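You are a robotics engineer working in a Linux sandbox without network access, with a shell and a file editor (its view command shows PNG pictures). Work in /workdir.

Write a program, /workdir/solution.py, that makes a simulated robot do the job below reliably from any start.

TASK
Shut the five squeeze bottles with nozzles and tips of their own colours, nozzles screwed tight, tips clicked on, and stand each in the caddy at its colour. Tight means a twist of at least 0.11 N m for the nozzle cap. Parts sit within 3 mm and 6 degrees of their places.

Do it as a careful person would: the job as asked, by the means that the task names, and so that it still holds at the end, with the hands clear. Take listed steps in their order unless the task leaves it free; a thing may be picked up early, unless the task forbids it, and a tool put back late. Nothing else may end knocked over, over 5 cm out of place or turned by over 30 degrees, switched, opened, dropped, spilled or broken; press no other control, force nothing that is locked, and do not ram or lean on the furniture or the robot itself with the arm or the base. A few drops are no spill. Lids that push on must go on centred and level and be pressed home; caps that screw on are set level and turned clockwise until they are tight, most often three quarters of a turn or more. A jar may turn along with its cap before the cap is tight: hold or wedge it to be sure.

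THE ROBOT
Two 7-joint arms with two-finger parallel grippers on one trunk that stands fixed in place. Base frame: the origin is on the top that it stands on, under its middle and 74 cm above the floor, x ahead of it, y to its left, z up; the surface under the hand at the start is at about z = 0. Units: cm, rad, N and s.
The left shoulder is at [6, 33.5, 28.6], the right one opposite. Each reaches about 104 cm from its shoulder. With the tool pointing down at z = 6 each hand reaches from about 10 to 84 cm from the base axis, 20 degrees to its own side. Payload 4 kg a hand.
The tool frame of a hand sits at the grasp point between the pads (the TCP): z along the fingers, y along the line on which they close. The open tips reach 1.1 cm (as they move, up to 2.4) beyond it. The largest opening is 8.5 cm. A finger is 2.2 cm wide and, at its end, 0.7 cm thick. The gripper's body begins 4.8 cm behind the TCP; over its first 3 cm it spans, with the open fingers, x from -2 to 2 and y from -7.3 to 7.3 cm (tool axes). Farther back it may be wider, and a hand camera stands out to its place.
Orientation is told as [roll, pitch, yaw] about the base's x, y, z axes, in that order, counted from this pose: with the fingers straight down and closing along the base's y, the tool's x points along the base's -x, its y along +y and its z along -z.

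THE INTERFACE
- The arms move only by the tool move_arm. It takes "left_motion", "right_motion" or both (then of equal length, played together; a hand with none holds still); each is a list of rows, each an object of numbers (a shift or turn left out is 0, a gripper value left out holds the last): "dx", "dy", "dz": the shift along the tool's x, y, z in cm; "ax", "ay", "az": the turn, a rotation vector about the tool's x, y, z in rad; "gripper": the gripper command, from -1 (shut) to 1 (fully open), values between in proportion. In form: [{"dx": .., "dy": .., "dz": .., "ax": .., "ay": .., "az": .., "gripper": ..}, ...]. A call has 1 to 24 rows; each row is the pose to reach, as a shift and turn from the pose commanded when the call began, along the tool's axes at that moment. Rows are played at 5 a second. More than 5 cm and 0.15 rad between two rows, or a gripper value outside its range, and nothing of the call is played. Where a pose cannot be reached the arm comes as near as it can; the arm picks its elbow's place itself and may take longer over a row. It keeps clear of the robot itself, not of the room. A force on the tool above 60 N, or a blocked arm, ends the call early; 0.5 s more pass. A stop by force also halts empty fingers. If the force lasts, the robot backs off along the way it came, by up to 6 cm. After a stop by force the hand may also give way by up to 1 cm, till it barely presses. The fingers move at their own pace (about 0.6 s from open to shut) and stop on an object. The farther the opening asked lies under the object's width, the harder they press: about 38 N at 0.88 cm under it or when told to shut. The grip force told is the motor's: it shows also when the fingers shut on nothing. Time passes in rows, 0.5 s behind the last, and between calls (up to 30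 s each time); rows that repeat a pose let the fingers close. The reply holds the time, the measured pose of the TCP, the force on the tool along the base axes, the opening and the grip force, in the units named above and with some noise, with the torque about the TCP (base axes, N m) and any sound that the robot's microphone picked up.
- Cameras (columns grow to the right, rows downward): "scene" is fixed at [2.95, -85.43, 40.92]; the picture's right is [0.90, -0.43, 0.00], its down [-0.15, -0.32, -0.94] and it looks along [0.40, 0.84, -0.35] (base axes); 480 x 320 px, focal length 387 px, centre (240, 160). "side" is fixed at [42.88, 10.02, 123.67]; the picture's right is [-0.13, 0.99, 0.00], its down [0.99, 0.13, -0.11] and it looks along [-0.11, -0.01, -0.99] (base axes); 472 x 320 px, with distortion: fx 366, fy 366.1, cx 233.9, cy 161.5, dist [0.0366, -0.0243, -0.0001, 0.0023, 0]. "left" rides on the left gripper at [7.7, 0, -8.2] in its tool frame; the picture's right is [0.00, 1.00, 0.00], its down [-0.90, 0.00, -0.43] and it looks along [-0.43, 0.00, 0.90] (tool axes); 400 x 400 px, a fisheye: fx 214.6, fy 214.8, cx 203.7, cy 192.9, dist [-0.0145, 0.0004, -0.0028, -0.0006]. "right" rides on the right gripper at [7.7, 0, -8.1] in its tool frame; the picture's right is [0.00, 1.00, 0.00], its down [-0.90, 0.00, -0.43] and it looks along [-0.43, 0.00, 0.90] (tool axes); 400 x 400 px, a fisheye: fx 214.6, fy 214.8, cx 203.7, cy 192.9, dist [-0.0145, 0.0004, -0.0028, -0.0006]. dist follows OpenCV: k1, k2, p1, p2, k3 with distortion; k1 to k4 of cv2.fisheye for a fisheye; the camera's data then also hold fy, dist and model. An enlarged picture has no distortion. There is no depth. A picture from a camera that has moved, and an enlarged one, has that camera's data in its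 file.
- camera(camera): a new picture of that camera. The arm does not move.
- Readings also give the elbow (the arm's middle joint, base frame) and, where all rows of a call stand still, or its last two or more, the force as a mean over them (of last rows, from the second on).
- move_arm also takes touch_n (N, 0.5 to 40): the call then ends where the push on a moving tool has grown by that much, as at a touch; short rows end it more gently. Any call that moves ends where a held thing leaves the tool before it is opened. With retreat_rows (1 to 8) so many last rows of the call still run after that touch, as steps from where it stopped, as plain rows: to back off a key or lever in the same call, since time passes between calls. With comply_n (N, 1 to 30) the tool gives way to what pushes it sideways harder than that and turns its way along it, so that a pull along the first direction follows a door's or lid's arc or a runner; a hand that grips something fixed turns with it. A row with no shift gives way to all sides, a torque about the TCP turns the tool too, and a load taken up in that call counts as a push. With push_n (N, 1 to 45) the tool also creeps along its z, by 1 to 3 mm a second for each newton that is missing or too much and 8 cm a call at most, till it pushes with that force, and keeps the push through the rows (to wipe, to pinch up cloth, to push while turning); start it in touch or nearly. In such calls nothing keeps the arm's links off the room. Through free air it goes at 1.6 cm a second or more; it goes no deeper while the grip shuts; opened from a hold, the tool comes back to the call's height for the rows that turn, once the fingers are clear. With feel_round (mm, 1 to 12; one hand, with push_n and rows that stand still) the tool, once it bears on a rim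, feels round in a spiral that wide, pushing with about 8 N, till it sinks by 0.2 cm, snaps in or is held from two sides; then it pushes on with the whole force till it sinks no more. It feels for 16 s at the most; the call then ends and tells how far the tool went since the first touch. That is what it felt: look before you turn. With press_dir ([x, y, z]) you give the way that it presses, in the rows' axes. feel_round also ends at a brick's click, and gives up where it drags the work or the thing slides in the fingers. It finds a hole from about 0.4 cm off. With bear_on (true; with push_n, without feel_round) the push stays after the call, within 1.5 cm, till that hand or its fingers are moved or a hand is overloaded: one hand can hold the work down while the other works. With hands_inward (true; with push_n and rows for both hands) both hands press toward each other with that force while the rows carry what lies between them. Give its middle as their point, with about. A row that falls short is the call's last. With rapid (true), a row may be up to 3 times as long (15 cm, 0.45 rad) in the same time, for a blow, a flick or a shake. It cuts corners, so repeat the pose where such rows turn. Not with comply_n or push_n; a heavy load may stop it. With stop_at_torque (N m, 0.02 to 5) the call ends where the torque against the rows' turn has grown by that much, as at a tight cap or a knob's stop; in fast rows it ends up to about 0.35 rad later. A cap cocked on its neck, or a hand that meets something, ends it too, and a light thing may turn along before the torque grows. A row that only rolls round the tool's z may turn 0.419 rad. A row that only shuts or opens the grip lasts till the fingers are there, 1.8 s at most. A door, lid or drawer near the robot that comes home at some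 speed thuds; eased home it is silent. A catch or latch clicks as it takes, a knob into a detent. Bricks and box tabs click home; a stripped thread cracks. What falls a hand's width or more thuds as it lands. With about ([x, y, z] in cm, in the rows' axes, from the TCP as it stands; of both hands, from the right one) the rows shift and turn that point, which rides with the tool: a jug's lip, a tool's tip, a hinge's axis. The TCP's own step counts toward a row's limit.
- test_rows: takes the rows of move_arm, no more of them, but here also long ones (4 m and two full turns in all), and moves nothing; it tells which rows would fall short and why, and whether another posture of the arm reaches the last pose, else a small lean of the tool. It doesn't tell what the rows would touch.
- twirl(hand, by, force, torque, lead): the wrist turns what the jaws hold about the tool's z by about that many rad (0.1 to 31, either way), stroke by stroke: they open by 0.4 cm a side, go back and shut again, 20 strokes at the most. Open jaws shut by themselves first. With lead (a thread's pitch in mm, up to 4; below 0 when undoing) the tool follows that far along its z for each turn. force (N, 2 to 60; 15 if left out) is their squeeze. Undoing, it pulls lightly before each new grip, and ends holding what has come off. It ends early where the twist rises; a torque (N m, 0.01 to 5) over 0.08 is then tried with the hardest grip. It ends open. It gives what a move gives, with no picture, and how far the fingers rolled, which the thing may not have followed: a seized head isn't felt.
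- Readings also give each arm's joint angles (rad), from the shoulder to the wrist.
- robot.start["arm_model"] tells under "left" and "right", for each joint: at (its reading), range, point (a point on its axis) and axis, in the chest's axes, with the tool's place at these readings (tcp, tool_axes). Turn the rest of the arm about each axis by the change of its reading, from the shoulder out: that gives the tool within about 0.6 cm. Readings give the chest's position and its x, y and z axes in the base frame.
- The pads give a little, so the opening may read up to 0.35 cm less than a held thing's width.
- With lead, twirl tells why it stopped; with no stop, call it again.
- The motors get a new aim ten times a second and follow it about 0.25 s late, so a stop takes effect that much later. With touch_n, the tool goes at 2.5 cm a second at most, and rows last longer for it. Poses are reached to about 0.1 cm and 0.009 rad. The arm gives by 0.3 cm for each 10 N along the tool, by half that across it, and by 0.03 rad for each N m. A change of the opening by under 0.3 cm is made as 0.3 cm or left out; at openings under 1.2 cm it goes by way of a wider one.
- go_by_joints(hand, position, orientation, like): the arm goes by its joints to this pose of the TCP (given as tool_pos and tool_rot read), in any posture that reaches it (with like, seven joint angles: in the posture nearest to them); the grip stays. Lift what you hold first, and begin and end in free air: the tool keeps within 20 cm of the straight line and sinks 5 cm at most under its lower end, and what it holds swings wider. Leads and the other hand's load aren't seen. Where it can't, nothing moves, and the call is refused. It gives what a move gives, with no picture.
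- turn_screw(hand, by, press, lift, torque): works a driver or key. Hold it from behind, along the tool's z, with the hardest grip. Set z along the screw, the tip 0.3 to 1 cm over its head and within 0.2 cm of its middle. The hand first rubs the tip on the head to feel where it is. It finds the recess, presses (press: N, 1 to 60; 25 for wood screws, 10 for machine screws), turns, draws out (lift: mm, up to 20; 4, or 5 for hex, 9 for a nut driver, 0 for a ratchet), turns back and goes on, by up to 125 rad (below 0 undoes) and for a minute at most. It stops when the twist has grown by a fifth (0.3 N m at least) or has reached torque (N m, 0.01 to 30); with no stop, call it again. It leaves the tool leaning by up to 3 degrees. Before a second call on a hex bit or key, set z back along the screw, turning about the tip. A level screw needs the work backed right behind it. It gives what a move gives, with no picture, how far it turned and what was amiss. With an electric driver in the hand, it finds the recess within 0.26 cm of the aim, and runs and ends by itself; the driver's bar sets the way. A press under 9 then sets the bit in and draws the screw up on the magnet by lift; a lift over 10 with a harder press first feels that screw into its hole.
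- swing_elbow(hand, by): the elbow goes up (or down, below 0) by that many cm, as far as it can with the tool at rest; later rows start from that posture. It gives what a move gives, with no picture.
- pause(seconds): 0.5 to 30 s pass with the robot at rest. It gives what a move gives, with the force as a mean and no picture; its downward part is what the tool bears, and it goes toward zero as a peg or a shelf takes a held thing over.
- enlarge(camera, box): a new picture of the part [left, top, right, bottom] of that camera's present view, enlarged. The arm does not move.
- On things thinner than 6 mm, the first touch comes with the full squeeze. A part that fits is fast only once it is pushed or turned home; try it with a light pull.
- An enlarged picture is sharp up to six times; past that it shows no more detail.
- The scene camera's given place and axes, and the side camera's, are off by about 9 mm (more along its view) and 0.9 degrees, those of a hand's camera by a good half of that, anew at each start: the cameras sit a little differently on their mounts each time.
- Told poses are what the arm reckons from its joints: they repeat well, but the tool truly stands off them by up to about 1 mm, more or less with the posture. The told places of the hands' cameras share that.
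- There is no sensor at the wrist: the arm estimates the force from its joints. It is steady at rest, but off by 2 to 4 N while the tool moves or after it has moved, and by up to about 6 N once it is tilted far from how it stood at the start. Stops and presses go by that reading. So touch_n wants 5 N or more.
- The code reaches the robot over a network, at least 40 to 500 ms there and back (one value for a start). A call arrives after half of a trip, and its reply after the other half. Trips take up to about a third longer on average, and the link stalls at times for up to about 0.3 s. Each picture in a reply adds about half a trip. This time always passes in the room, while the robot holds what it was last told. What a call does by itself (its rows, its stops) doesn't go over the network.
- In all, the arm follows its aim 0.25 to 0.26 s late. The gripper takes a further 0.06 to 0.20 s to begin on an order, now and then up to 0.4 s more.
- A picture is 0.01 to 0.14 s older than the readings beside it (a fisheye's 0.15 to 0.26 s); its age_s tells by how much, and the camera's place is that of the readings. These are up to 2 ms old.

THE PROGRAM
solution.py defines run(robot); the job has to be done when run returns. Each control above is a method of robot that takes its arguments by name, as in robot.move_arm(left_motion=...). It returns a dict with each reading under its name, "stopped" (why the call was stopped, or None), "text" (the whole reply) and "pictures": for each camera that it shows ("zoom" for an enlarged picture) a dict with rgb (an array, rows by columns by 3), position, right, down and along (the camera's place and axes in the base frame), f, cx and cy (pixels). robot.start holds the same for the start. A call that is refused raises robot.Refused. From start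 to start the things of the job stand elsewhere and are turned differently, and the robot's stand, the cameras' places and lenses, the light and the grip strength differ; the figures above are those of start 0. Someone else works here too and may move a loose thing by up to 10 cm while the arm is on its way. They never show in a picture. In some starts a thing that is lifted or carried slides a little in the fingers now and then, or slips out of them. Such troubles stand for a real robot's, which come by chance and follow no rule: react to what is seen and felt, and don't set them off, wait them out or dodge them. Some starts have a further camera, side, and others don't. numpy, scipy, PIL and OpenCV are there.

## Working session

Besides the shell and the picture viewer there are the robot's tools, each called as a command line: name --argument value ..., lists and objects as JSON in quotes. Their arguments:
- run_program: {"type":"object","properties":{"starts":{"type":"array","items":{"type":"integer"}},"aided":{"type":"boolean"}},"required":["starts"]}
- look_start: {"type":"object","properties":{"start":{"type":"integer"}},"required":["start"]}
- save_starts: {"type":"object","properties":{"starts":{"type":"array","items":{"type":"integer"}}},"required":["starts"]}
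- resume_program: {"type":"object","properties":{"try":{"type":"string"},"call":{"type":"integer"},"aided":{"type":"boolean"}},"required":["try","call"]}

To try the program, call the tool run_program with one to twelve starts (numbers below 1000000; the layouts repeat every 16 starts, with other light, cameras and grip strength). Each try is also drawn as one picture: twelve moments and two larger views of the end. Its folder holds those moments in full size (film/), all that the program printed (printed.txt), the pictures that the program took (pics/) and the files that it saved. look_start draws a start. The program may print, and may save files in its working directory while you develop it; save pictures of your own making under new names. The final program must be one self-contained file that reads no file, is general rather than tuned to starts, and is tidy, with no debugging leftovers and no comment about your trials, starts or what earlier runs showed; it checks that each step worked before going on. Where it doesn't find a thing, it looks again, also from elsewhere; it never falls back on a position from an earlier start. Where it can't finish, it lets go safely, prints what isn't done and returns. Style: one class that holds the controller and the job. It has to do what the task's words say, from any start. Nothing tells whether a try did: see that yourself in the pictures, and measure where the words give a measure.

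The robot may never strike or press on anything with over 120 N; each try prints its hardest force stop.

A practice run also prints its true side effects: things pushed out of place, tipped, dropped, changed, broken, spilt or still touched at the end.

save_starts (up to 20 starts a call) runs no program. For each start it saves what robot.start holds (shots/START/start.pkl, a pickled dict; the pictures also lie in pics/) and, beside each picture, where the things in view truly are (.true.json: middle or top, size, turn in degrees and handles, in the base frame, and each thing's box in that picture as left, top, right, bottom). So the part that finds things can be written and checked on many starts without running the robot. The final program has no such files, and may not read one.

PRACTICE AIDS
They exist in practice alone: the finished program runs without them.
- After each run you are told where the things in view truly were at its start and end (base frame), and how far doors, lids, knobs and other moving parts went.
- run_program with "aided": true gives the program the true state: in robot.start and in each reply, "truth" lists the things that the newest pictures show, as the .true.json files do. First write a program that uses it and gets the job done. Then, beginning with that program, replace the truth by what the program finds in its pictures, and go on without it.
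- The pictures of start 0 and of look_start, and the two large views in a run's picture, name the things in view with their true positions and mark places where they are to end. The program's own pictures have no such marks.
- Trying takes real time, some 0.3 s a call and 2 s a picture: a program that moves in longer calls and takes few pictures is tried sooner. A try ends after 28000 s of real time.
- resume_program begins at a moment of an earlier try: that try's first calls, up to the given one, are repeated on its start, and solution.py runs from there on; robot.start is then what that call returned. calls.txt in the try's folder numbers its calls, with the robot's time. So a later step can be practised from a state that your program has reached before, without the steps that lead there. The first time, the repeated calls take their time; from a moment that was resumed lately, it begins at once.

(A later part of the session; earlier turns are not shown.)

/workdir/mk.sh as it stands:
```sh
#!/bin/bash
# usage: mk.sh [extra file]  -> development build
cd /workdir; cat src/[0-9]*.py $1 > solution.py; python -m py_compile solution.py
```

```bash
cd /workdir; cat >> src/90_debug.py <<'EOF'
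import builtins
_said = set()
def print(*a, **k):
    if 'file' in k: return builtins.print(*a, **k)
    if a not in _said: _said.add(a); builtins.print(*a)
EOF
./mk.sh; export OMP_NUM_THREADS=1 OPENBLAS_NUM_THREADS=1; python dry.py 3 9; cat src/30_see.py
```

```text
029_start3 None cpu 32 gap 2.3 {'direct': 152, 'park': 26, 'via': 1} R:t-teal R:b-orange R:b-purple R:b-pink R:n-yellow R:t-yellow | OK
029_start9 None cpu 26 gap 2.6 {'direct': 124, 'park': 24, 'via': 4} R:t-orange R:t-purple R:b-pink R:b-yellow | OK
    def camera(self, view):
        return view.told @ self.lens_error[view.hand]

    def rays(self, view, pixels):
        camera = self.camera(view)
        rays = unit(np.c_[(pixels - view.centre + .5) / view.f, np.ones(len(pixels))]) @ camera[:3, :3].T
        return np.broadcast_to(camera[:3, 3], rays.shape), rays

    def project(self, view, points):
        camera = self.camera(view)
        seen = (points - camera[:3, 3]) @ camera[:3, :3]
        return view.centre - .5 + view.f * seen[..., :2] / np.maximum(seen[..., 2:], 1e-3)

    def match_features(self, views):
        """Pairs of views with the pixels at which both show the same spots of the table top."""
        sift = cv2.SIFT_create(1500, contrastThreshold=.015, enable_precise_upscale=True)
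        found = [sift.detectAndCompute(cv2.cvtColor(view.rgb, cv2.COLOR_RGB2GRAY), None) for view in views]
        pairs = []
        for (a, (spots_a, marks_a)), (b, (spots_b, marks_b)) in itertools.combinations(zip(views, found), 2):
            if min(len(spots_a), len(spots_b)) < 10:
                continue
            best = [m for m, n in cv2.BFMatcher().knnMatch(marks_a, marks_b, k=2) if m.distance < .75 * n.distance]
            at_a = np.array([spots_a[m.queryIdx].pt for m in best]).reshape(-1, 2)
            at_b = np.array([spots_b[m.trainIdx].pt for m in best]).reshape(-1, 2)
            points, miss = meet(*self.rays(a, at_a), *self.rays(b, at_b))
            good = (np.abs(miss) < 2.5) & (np.abs(points - [33, 0, 12]) < [45, 90, 16]).all(1)
            if good.sum() >= 5:
                pairs.append((a, at_a[good], b, at_b[good]))
        return pairs

    def sight_pads(self, views):
        """Finds the edges of the open pads in the mean of one hand's views.

        Gives that view, in the tool's frame, the pixels, and a point and the direction of the edge for each.
        """
        hand, end = views[0].hand, finger_reach(FULL_OPENING)
        view = Record(hand=hand, rgb=np.mean([v.rgb for v in views], 0).astype(np.float32), f=views[0].f,
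                      centre=views[0].centre, told=self.lens_mount[hand])
        edges = [((x, y, end), (1, 0, 0), (0, -.3 * y, 1)) for x in np.linspace(-.7, .6, 8) for y in (-4.25, 4.25)]
        edges += [((-1.1, y, end - z), (0, 0, 1), (-1, -.3 * y, 0)) for z in np.linspace(.5, 3.3, 12) for y in (-4.25, 4.25)]
        points, directions, outward = np.array(edges).transpose(1, 0, 2)
        outward = unit(outward)
        for span, width in ((1.8, .15), (.3, .06)):
            trials = points + np.array(list(itertools.product(np.linspace(-span, span, 25), repeat=3)))[:, None]
            contrast = np.log(self.brightness(view, trials + width * outward) / self.brightness(view, trials - width * outward))
            points = trials[np.argmax(np.nan_to_num(contrast).mean(1))]
        across = points[:, None] + np.linspace(-.25, .25, 101)[:, None] * outward[:, None]
        profile = self.brightness(view, across)
        found = across[np.arange(len(points)), 6 + np.argmax(profile[:, 12:] - profile[:, :-12], 1)]
        return view, self.project(view, found), np.array(edges)[:, 0], directions

    def calibrate(self, views):
        """Finds how both cameras sit on their mounts, and gives the spots in space that this rests on."""
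        pairs = self.match_features(views)
        pads = [self.sight_pads([view for view in views if view.hand == hand]) for hand in HANDS]
        weights = np.concatenate([np.full(len(pair[1]), min(1., np.sqrt(40 / len(pair[1])))) for pair in pairs])

        def spots():
            return [np.concatenate(part) for part in zip(*[
                meet(*self.rays(a, at_a), *self.rays(b, at_b)) for a, at_a, b, at_b in pairs])]

        def residuals(errors, scale):
            self.lens_error = {hand: pose_of(error[:3], turn(error[3:])) for hand, error in zip(HANDS, errors.reshape(2, 6))}
            edges = np.concatenate([meet(*self.rays(view, pixels), *edge)[1] for view, pixels, *edge in pads]) / .004
            return np.r_[weights * softened(spots()[1] / scale), edges / (1 + edges ** 2) ** .25, errors / spread]

        errors, spread = np.zeros(12), np.tile(np.repeat([.5, .009], 3), 2)
        for scale in (.6, .2, .08):
            errors = least_squares(residuals, errors, args=(scale,), x_scale=spread, ftol=1e-5).x
        points, miss = spots()
        return points[np.abs(miss) < .15]

    # ------------------------------------------------------------------ outlines

    def blobs(self, view, colour):
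        """The patches of one paint colour: their line of sight, solid angle and border pixels."""
        cache = vars(view).setdefault('blobs', {})
        if colour not in cache:
            cache[colour] = []
            for contour in cv2.findContours(paint_mask(view, colour), cv2.RETR_EXTERNAL, cv2.CHAIN_APPROX_NONE)[0]:
                moments = cv2.moments(contour)
                if moments['m00'] >= 20:
                    pixel = np.array([moments['m10'], moments['m01']]) / moments['m00']
                    border = contour[:, 0].astype(float)
                    inside = ((border > 1) & (border < len(view.rgb) - 2)).all(1)
                    slant = 1 + np.sum((pixel - view.centre) ** 2) / view.f ** 2
                    cache[colour].append(Record(view=view, pixel=pixel, border=border[inside],
                                                angle=(moments['m00'] + len(border) / 2) / view.f ** 2 / slant ** 1.5))
        return cache[colour]

    def outline(self, views, colour, point, reach):
        """Rays along the borders of that colour's patches near the point, as rows of origin, direction, pixel size and side."""
        found = [np.zeros((0, 8))]
        for view in views:
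            blobs = [blob for blob in self.blobs(view, colour) if passing(point, *self.rays(view, blob.pixel[None])) < .6 * reach]
            pixels = np.concatenate([np.zeros((0, 2))] + [blob.border for blob in blobs])
            pixels = pixels[passing(point, *self.rays(view, pixels)) < reach]
            if len(pixels) >= 12:
                found.append(self.sight_lines(view, pixels[::1 + len(pixels) // 60], point))
        return np.concatenate(found)

    def sight_lines(self, view, pixels, point):
        size = np.linalg.norm(point - self.camera(view)[:3, 3]) / view.f
        return np.c_[(*self.rays(view, pixels), np.full((len(pixels), 2), [size, view.hand == 'left']))]

    def silhouette(self, view, things):
        """Points on the things' common outline that no hand hides, and the way outward at each."""
        eye, points, outward = self.camera(view)[:3, 3], [], []
        for thing in things:
            for piece in painted_pieces(thing):
                rings = carried(pose_of(thing.base, frame_about(thing.axis)), np.concatenate([r * CIRCLE + h * UP for h, r in piece]))
                hull = cv2.convexHull(np.float32(self.project(view, rings)), returnPoints=False)[:, 0]
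                hull = rings[np.r_[hull, hull[0]]]
                length = np.r_[0, np.cumsum(np.linalg.norm(np.cross(np.diff(hull, axis=0), unit(hull[1:] - eye)), axis=1))]
                steps = np.arange(0, length[-1], .05 + .05 * RADIUS[thing.kind])
                points.append(np.transpose([np.interp(steps, length, coordinate) for coordinate in hull.T]))
                outward.append(unit(np.cross(np.roll(points[-1], -1, 0) - np.roll(points[-1], 1, 0), points[-1] - eye)))
        points, outward = np.concatenate(points), np.concatenate(outward)
        free = (np.abs(self.project(view, points) / len(view.rgb) - .5) < .48).all(1)
        for thing in things:
            pieces = painted_pieces(thing) + [NECK] * (thing.kind == 'bottle')
            free &= ray_distance(eye, unit(points + .1 * outward - eye), thing.base, thing.axis, pieces) > .05
        far = np.arange(.3, np.linalg.norm(eye - points, axis=1).min() - 3, .25)[:, None]
        for aside in (-.1, np.interp(far, [1, 3], [-.1, .25])):
            sight = points[:, None] + aside * outward[:, None] + far * unit(eye - points)[:, None]
            for tool, opening in view.hands:
                free &= ~in_hand(carried(np.linalg.inv(tool), sight), opening).any(1)
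        return points[free], outward[free]

    def edges(self, view, things, width):
        """Rays along the paint's edges within that width of where the things' outline should be, and the number looked for."""
        points, outward = self.silhouette(view, things)
        pixel = np.linalg.norm(middle(things[0]) - self.camera(view)[:3, 3]) / view.f
        offsets = pixel / 2 * np.arange(-int(2 * width / pixel) - 8, int(2 * width / pixel) + 9)
        pixels = self.project(view, points[:, None] + offsets[:, None] * outward[:, None])
        image = cv2.GaussianBlur(view.rgb.astype(np.float32), (0, 0), 1)
        profile = np.stack([map_coordinates(plane, np.moveaxis(pixels, -1, 0)[::-1], order=1, mode='nearest') for plane in cv2.split(image)], -1)
        hue = np.radians(np.mean(COLOURS[things[0].colour][0][:2]))
        chroma = profile @ np.cos(hue - np.arange(3) * 2 * np.pi / 3)
        paint = chroma / (profile.max(-1) + 15)
        score = ((chroma[:, 5:-11] - chroma[:, 11:-5]) / (profile[:, 5:-11].max(-1) + 60)
                 * np.clip((paint[:, :-16] - paint[:, 16:]) / .2, 0, 1) * np.clip(paint[:, :-16] / .12, 0, 1))
        best = np.argmax(score * np.exp(-(offsets[8:-8] / width) ** 2 / 2), 1)
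        found = np.flatnonzero((score[np.arange(len(best)), best] > .03) & (best > 0) & (best < score.shape[1] - 1))
        return self.sight_lines(view, pixels[found, 8 + best[found]], middle(things[0])), len(points)

    @staticmethod
    def misfit(things, lines, swells=np.zeros((1, 2)), shift=0.):
        """How far each ray lies off the things' common outline, in units of what is to be expected."""
        origins, rays, pixel, left = lines[:, :3] + lines[:, 7:] * shift, lines[:, 3:6], lines[:, 6], lines[:, 7].astype(int)
        distances = [ray_distance(origins, rays, t.base, t.axis, painted_pieces(t)) for t in things]
        return np.min(distances - swells[:, left], 0) / (.03 + .8 * pixel)

    def fit(self, things, lines, leeways, scales, camera_leeway=0.):
        """Shifts and tilts the things into an outline; gives them and how many of its rays they explain.

        Each thing's leeway tells how far it is expected to lie off: across its axis, along it, and in tilt.
        camera_leeway tells how far the cameras disagree.  Blur swells or shrinks an outline, which is fitted too.
        """
        frames = [frame_about(thing.axis) for thing in things]
        spread = np.r_[np.repeat([[*leeway, .04] for leeway in leeways], (2, 1, 2, 2), 1).ravel(), [camera_leeway] * 3 * bool(camera_leeway)]
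        weight = min(1., np.sqrt(40 / (1 + len(lines))))

        def placed(x):
            changes = x[:7 * len(things)].reshape(-1, 7)
            out = [moved(pointed(thing, unit(frame @ [*change[3:5], 1])), pose_of(frame @ change[:3]))
                   for thing, frame, change in zip(things, frames, changes)]
            return out, (changes[:, 5:], x[-3:] if camera_leeway else 0.)

        def residuals(x, scale):
            trial, flaws = placed(x)
            return np.r_[weight * softened(self.misfit(trial, lines, *flaws) / scale), x / spread / scale]

        x = np.zeros(len(spread))
        for scale in scales:
            x = least_squares(residuals, x, args=(scale,), diff_step=1e-4, x_scale=np.minimum(spread, .3), ftol=1e-3, max_nfev=25).x
        fitted, flaws = placed(x)
        return fitted, np.sum(np.exp(-self.misfit(fitted, lines, *flaws) ** 2 / 2))

    def track(self, things, views, leeways, camera_leeway=0.):
        """Fits things whose places are known to close views; gives them and the share of their outline that shows.

        They are taken to lie far beyond their leeway only where that explains the views clearly better.
        """
        def attempt(slack, widths):
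            fitted = things
            for width in widths:
                lines, counts = zip(*[self.edges(view, fitted, width) for view in views])
                fitted, explained = self.fit(things, np.concatenate(lines), slack * np.array(leeways), (3., .5 + 2 * width), camera_leeway)
            return fitted, explained / (sum(counts) + 5)

        near, far = attempt(1, (.55, .35, .25)), attempt(5, (1.2, .8, .45, .25))
        return far if far[1] > near[1] + .1 else near

    def locate(self, like, point, views):
        """The ways in which a thing near the point may lie or stand, each with the share of the outline it explains."""
        bottle = like.kind == 'bottle'
        outline = self.outline(views, like.colour, point, {'bottle': 11., 'nozzle': 3.6, 'tip': 1.9}[like.kind])
        if not len(outline):
            return []
        here = moved(like, pose_of(point - middle(like)))
        starts = [moved(pointed(here, axis), pose_of(along * axis)) for axis in CIRCLE[::6] for along in (-1.5, 0, 1.5)[1 - bottle:2 + bottle]]
        starts.sort(key=lambda start: np.log1p((self.misfit([start], outline) / 4) ** 2).mean())
        rough = [self.fit([start], outline, [(1., 1., .3)], (8., 3.)) for start in starts[:4 if bottle else 2]]
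        ways = look_alikes(max(rough, key=lambda result: result[1])[0][0]) + [pointed(here, UP)] + [pointed(here, -UP)] * (not bottle)
        if bottle:
            ways[-1].base[2] = min(ways[-1].base[2], BOARD_HEIGHT)
        results = [self.fit([way], outline, [(2., 2., .03 if stands(way) else .15)], (3., 1.)) for way in ways]
        return [(self.right_way_round(thing, views), explained / len(outline)) for (thing,), explained in results]

    def right_way_round(self, thing, views):
        """Tells a tip's ends apart by the seam near the closed one and the hole in the open one."""
        if thing.kind != 'tip':
            return thing
        heights, angles = np.arange(.33, 1.58, .025), np.linspace(-.9, .9, 9)
        ring = CIRCLE @ frame_about(thing.axis).T
        evidence = []
        for view in views:
            eye = unit(self.camera(view)[:3, 3] - middle(thing))
            facing = eye @ thing.axis
            front = unit(eye - facing * thing.axis)
            arc = RADIUS['tip'] * (np.outer(np.cos(angles), front) + np.outer(np.sin(angles), np.cross(thing.axis, front)))
            shade = np.log(self.brightness(view, thing.base + heights[:, None, None] * thing.axis + arc)).mean(1)
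            groove = np.minimum(shade[:-10], shade[10:]) - shade[5:-5]
            seam, mirrored = (groove[np.abs(heights[5:-5] - h) < .17].max() for h in (TIP_SEAM, LENGTH['tip'] - TIP_SEAM))
            end = thing.base + (facing > 0) * LENGTH['tip'] * thing.axis
            hole = np.log(self.brightness(view, end + .45 * ring) / self.brightness(view, end + .1 * ring)).mean()
            evidence.append(seam - mirrored - np.sign(facing) * max(0, abs(facing) - .5) * (min(hole, .6) - .15))
        return thing if np.nansum(evidence) >= 0 else pointed(thing, -thing.axis)

    def spots(self, views, colour):
        """Places where patches of one colour from several views meet: (point, area, views), largest first."""
        blobs = [blob for view in views for blob in self.blobs(view, colour)]
        if len(blobs) < 2:
            return []
        origins, rays = (np.concatenate(part) for part in zip(*[self.rays(b.view, b.pixel[None]) for b in blobs]))
        angles = np.array([blob.angle for blob in blobs])
        number = np.array([[view is blob.view for view in views].index(True) for blob in blobs])
        a, b = np.triu_indices(len(blobs), 1)
        points, miss = meet(origins[a], rays[a], origins[b], rays[b])
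        keep = ((np.linalg.norm(origins[a] - origins[b], axis=1) > 6) & (np.abs(miss) < 2.5)
                & (np.abs(points - [33, 0, 6]) < [42, 85, 7]).all(1))
        points, a, b = points[keep], a[keep], b[keep]
        areas = angles * np.sum((points[:, None] - origins) ** 2, -1)
        area = np.sqrt(areas[np.arange(len(a)), a] * areas[np.arange(len(a)), b])[:, None]
        off = passing(points[:, None], origins, rays) / (.2 + .035 * area)
        weights = np.exp(-off ** 2 - np.log(areas / area) ** 2) * (area > .7) * (area < 70)
        found = []
        while len(points) and weights.sum(1).max() > 1.:
            best = np.argmax(weights.sum(1))
            members = weights[best] > .1
            if len(set(number[members])) > 1:
                across = weights[best, :, None, None] * (np.eye(3) - rays[:, :, None] * rays[:, None])
                point = np.linalg.solve(across.sum(0) + 1e-6 * np.eye(3), np.einsum('nij,nj->i', across, origins))
                found.append((point, np.median(areas[best, members]), [views[n] for n in set(number[members])]))
            weights[:, members] = 0
        return sorted(found, key=lambda spot: -spot[1])

    # ------------------------------------------------------------------ the table top

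    def from_above(self, view, image, height, corner=MAP_CORNER, cell=CELL, shape=MAP_SHAPE):
        """An image of the view, laid out on a level plane like the height map."""
        camera = self.camera(view)
        plane = np.column_stack([[0, cell, 0], [cell, 0, 0], [*corner, height] - camera[:3, 3]])
        lens = np.array([[view.f, 0, view.centre[0] - .5], [0, view.f, view.centre[1] - .5], [0, 0, 1]])
        warp = lens @ camera[:3, :3].T @ plane
        ahead = np.add.outer(warp[2, 1] * np.arange(shape[0]), warp[2, 0] * np.arange(shape[1])) + warp[2, 2] > 1
        return cv2.warpPerspective(image, warp, shape[::-1], flags=cv2.INTER_LINEAR | cv2.WARP_INVERSE_MAP) * ahead

    def brightness(self, view, points):
        """The picture's brightness at these points; not a number where it does not show them."""
        grey = cv2.cvtColor(view.rgb, cv2.COLOR_RGB2GRAY).astype(np.float32) + 4
        return map_coordinates(grey, np.moveaxis(self.project(view, points), -1, 0)[::-1], order=1, cval=np.nan)

    def find_leaflet(self, views, points):
        """The heights of the leaflet, a light and leaning sheet among the spots, and the x of its lower edge."""
        width, depth, height = LEAFLET_SIZE
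        points = points[points[:, 2] > 1.5]
        trios = points[self.random.integers(len(points), size=(3000, 3))]
        normals = np.cross(trios[:, 1] - trios[:, 0], trios[:, 2] - trios[:, 0])
        normals *= np.sign(normals[:, 2:]) / (np.linalg.norm(normals, axis=1, keepdims=True) + 1e-9)
        near = np.abs(points @ normals.T - np.sum(normals * trios[:, 0], 1)) < .3
        on_sheet = points[near[:, np.argmax(near.sum(0) * (np.abs(normals[:, 2] - .5) < .2))]]
        if len(on_sheet) < 25:
            raise Setback('the leaflet was not found')
        centre = np.median(on_sheet, 0)
        on_sheet = on_sheet[cKDTree(on_sheet).query(on_sheet, 4)[0][:, -1] < 4]
        normal = np.linalg.svd(on_sheet - on_sheet.mean(0), full_matrices=False)[2][2]
        normal *= np.sign(normal[2])
        back = -unit(normal[:2])
        side = np.array([-back[1], back[0]])
        slope = np.hypot(*normal[:2]) / normal[2]
        front = on_sheet.mean(0)[:2] @ back - on_sheet[:, 2].mean() / slope
        low, high = np.percentile(on_sheet[:, :2] @ side, [5, 95])
        middles = (low + high) / 2 + np.linspace(-.5, .5, 150) * max(4, width + 2 - (high - low))
        rises = np.linspace(1, 20, 39)[:, None]
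        spine = np.c_[(front + rises / slope) * back, rises]
        steps = [np.log(np.divide(*[self.brightness(view, spine + np.outer(middles + end * (width / 2 + off), [*side, 0])[:, None])
                                    for off in (-.4, .4)])) for view in views for end in (-1, 1)]
        behind = map_points() @ back - front
        along = map_points() @ side - middles[np.argmax(np.nan_to_num(np.clip(steps, -.3, .3)).sum((0, 2)))]
        sheet = (behind > -.3) & (behind < depth) & (np.abs(along) < width / 2 + .3)
        return np.where(sheet, np.clip(behind * slope + .8, 0, height), 0), centre[0] - centre[2] / slope

    def find_wall(self, views, nearest):
        """The heights of the sill and the window, from the dark line at which the table ends a little beyond that x."""
        places = nearest + np.arange(0, 8, .1)
        lines = np.array([[(x, y, 0) for y in range(-60, 60)] for x in places])
        steps = [np.log(self.brightness(view, lines + [.3, 0, 0]) / self.brightness(view, lines - [.3, 0, 0])) for view in views]
        beyond = map_points()[..., 0] - places[np.argmin(np.nan_to_num(np.clip(steps, -.5, .5)).sum((0, 2)))]
        return np.select([beyond > 1, beyond > -SILL_DEPTH], [150, SILL_HEIGHT], 0)

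    def find_caddy(self, views):
        """The caddy's pose from its row of labels, and the place in that row of each colour."""
        labels = [(colour, point) for colour in COLOURS for point, area, _ in self.spots(views, colour)
                  if abs(point[2] - CADDY_SIZE[2]) < .45 and 3 < area < 8]
        points = np.array([point[:2] for _, point in labels])
        rows = []
            along = unit(b - a)
            for first in range(-2, 2):
                slots = np.rint((points - a) @ along / HOLE_PITCH) + first
                members = (np.linalg.norm(a + np.outer(slots - first, along * HOLE_PITCH) - points, axis=1) < .45) & (np.abs(slots) <= 2)
                order = {labels[k][0]: slots[k] for k in np.flatnonzero(members)}
                if len(order) >= 2 and order.items() <= self.caddy.slots.items() if self.caddy else len(set(order.values())) >= 3:
                    step, origin = np.polyfit(slots[members], points[members], 1)
                    axes = turn(UP * azimuth_of(step))
                    pose = pose_of([*origin, 0] + axes[:, 1] * (LABEL_TO_HOLE - HOLE_TO_MIDDLE), axes)
                    rims = sum(self.rim_contrast(views, self.hole(pose, slot)) for slot in range(-2, 3))
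                    rows.append((rims + .1 * members.sum(), pose, order))
        if not rows:
            raise Setback('the caddy was not found')
        _, pose, slots = max(rows, key=lambda row: row[0])
        if self.caddy:
            return Record(pose=pose, slots=self.caddy.slots)
        missing = [colour for colour in COLOURS if colour not in slots]

        def seen(colour, slot):
            return sum(self.coverage(view, colour, self.label(pose, slot)) for view in views)

        orders = itertools.permutations([slot for slot in range(-2, 3) if slot not in slots.values()], len(missing))
        slots.update(zip(missing, max(orders, key=lambda order: sum(map(seen, missing, order)))))
        return Record(pose=pose, slots=slots)

    @staticmethod
    def hole(pose, slot):
        return carried(pose, np.array([[slot * HOLE_PITCH, HOLE_TO_MIDDLE, CADDY_SIZE[2]]]))[0]

    def label(self, pose, slot):
        """Points along the middle of a hole's label."""
        return self.hole(pose, slot) - LABEL_TO_HOLE * pose[:3, 1] + np.outer(np.linspace(-1.5, 1.5, 9), pose[:3, 0])

    def rim_contrast(self, views, centres, width=.3, ring=CIRCLE):
        """How well a hole's rim, light outside and dark inside, shows round each centre."""
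        steps = [np.log(self.brightness(view, centres[..., None, :] + (HOLE_RADIUS + width) * ring)
                        / self.brightness(view, centres[..., None, :] + (HOLE_RADIUS - width) * ring)) for view in views]
        return np.nan_to_num(np.clip(steps, -.1, .5)).mean((0, -1))

    def coverage(self, view, colour, points):
        """The share of the points at which the view shows that colour."""
        pixels = np.rint(self.project(view, points)).astype(int)
        inside = ((pixels >= 0) & (pixels < len(view.rgb))).all(1)
        return paint_mask(view, colour)[pixels[inside, 1], pixels[inside, 0]].sum() / len(points)

    def table_maps(self, views):
        """Maps of the table top, without the caddy and the paint: how warm its colour is, and dark dots on it."""
        box = carried(self.caddy.pose, np.array(list(itertools.product((-.51, .51), (-.53, .53), (0, 1)))) * CADDY_SIZE)
        slopes, dark, known = np.zeros((2,) + MAP_SHAPE, np.float32), 0, .5
        for view in views:
            plain = np.ones(view.rgb.shape[:2], np.uint8)
            cv2.fillConvexPoly(plain, cv2.convexHull(np.clip(self.project(view, box), -1e4, 1e4).astype(np.int32)), 0)
            plain &= 1 - cv2.dilate(np.max([paint_mask(view, colour) for colour in COLOURS], 0), np.ones((3, 3), np.uint8))
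            red, _, blue = cv2.split(cv2.GaussianBlur(view.rgb, (0, 0), .7) + np.float32(8))
            around = cv2.medianBlur(np.uint8(red - 8), 15) + np.float32(8)
            plain = self.from_above(view, np.float32(plain & (around > 70)), BOARD_HEIGHT) > .99
            warmth = cv2.GaussianBlur(self.from_above(view, np.log(red / blue), BOARD_HEIGHT), (0, 0), 1)
            slopes += np.gradient(warmth) * cv2.erode(np.uint8(plain), np.ones((5, 5), np.uint8))
            dark += plain * self.from_above(view, np.clip(1 - red / around, 0, .4), BOARD_HEIGHT + .25)
            known += plain
        ring = cv2.circle(np.zeros((11, 11), np.uint8), (5, 5), 4, 1)
        dark = np.float32(dark / known)
        return slopes / known, np.clip(dark - cv2.dilate(dark, ring), 0, .12)

    def find_boards(self, views):
        """The heights of the two wooden boards and of the pegs that stand on them."""
        slopes, dots = self.table_maps(views)
        slopes = [cv2.pyrDown(np.float32(s)) for s in slopes / np.maximum(np.hypot(*slopes), .05)]
        offsets = 2 * CELL * (np.stack(np.indices((95, 95)), -1) - 47)
        angles = np.arange(120) * np.pi / 120
        scores = []
        for angle in angles:
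            board = np.clip(.5 + (BOARD_SIZE / 2 - np.abs(offsets @ turn(angle * UP)[:2, :2])).min(-1) / (2 * CELL), 0, 1)
            scores.append(sum(cv2.filter2D(slope, -1, edge) for slope, edge in zip(slopes, np.gradient(board))))
        scores, heights = np.array(scores) * CELL / BOARD_SIZE.sum(), np.zeros(MAP_SHAPE, np.float32)
        for _ in range(2):
            k, *index = np.unravel_index(np.argmax(scores), scores.shape)
            if scores.max() < .2:
                break
            centre, axes = MAP_CORNER + 2 * CELL * np.array(index), turn(angles[k] * UP)[:2, :2]
            heights[(np.abs((map_points() - centre) @ axes) < BOARD_SIZE / 2).all(-1)] = BOARD_HEIGHT
            for peg in self.find_pegs(centre + ([(1, 1), (1, -1), (-1, -1), (-1, 1)] * BOARD_SIZE / 2) @ axes.T, dots):
                heights[np.linalg.norm(map_points() - peg, axis=-1) < .3] = BOARD_HEIGHT + PEG_HEIGHT
            scores[:, np.linalg.norm(map_points()[::2, ::2] - centre, axis=-1) < BOARD_SIZE.max() + 2] = 0
        return heights

    @staticmethod
    def find_pegs(corners, dots):
        """The row of five pegs along one side of a board, from a map of dark dots; empty if it has none."""
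        rows = []
        for a, b in zip(corners, np.roll(corners, 1, 0)):
            along, inward = unit(b - a), unit(corners.mean(0) - (a + b) / 2)
            for shift, depth, skew in itertools.product(np.arange(-1, 1.1, .15), np.arange(3, 6, .15), (-.02, -.01, 0, .01, .02)):
                rows.append((a + b) / 2 + shift * along + depth * inward + np.outer(np.arange(-2, 3) * PEG_PITCH, along + skew * inward))
        marks = dots[cells(np.array(rows))]
        best = np.argmax(marks.sum(1))
        return rows[best] if np.median(marks[best]) > .025 else []
```

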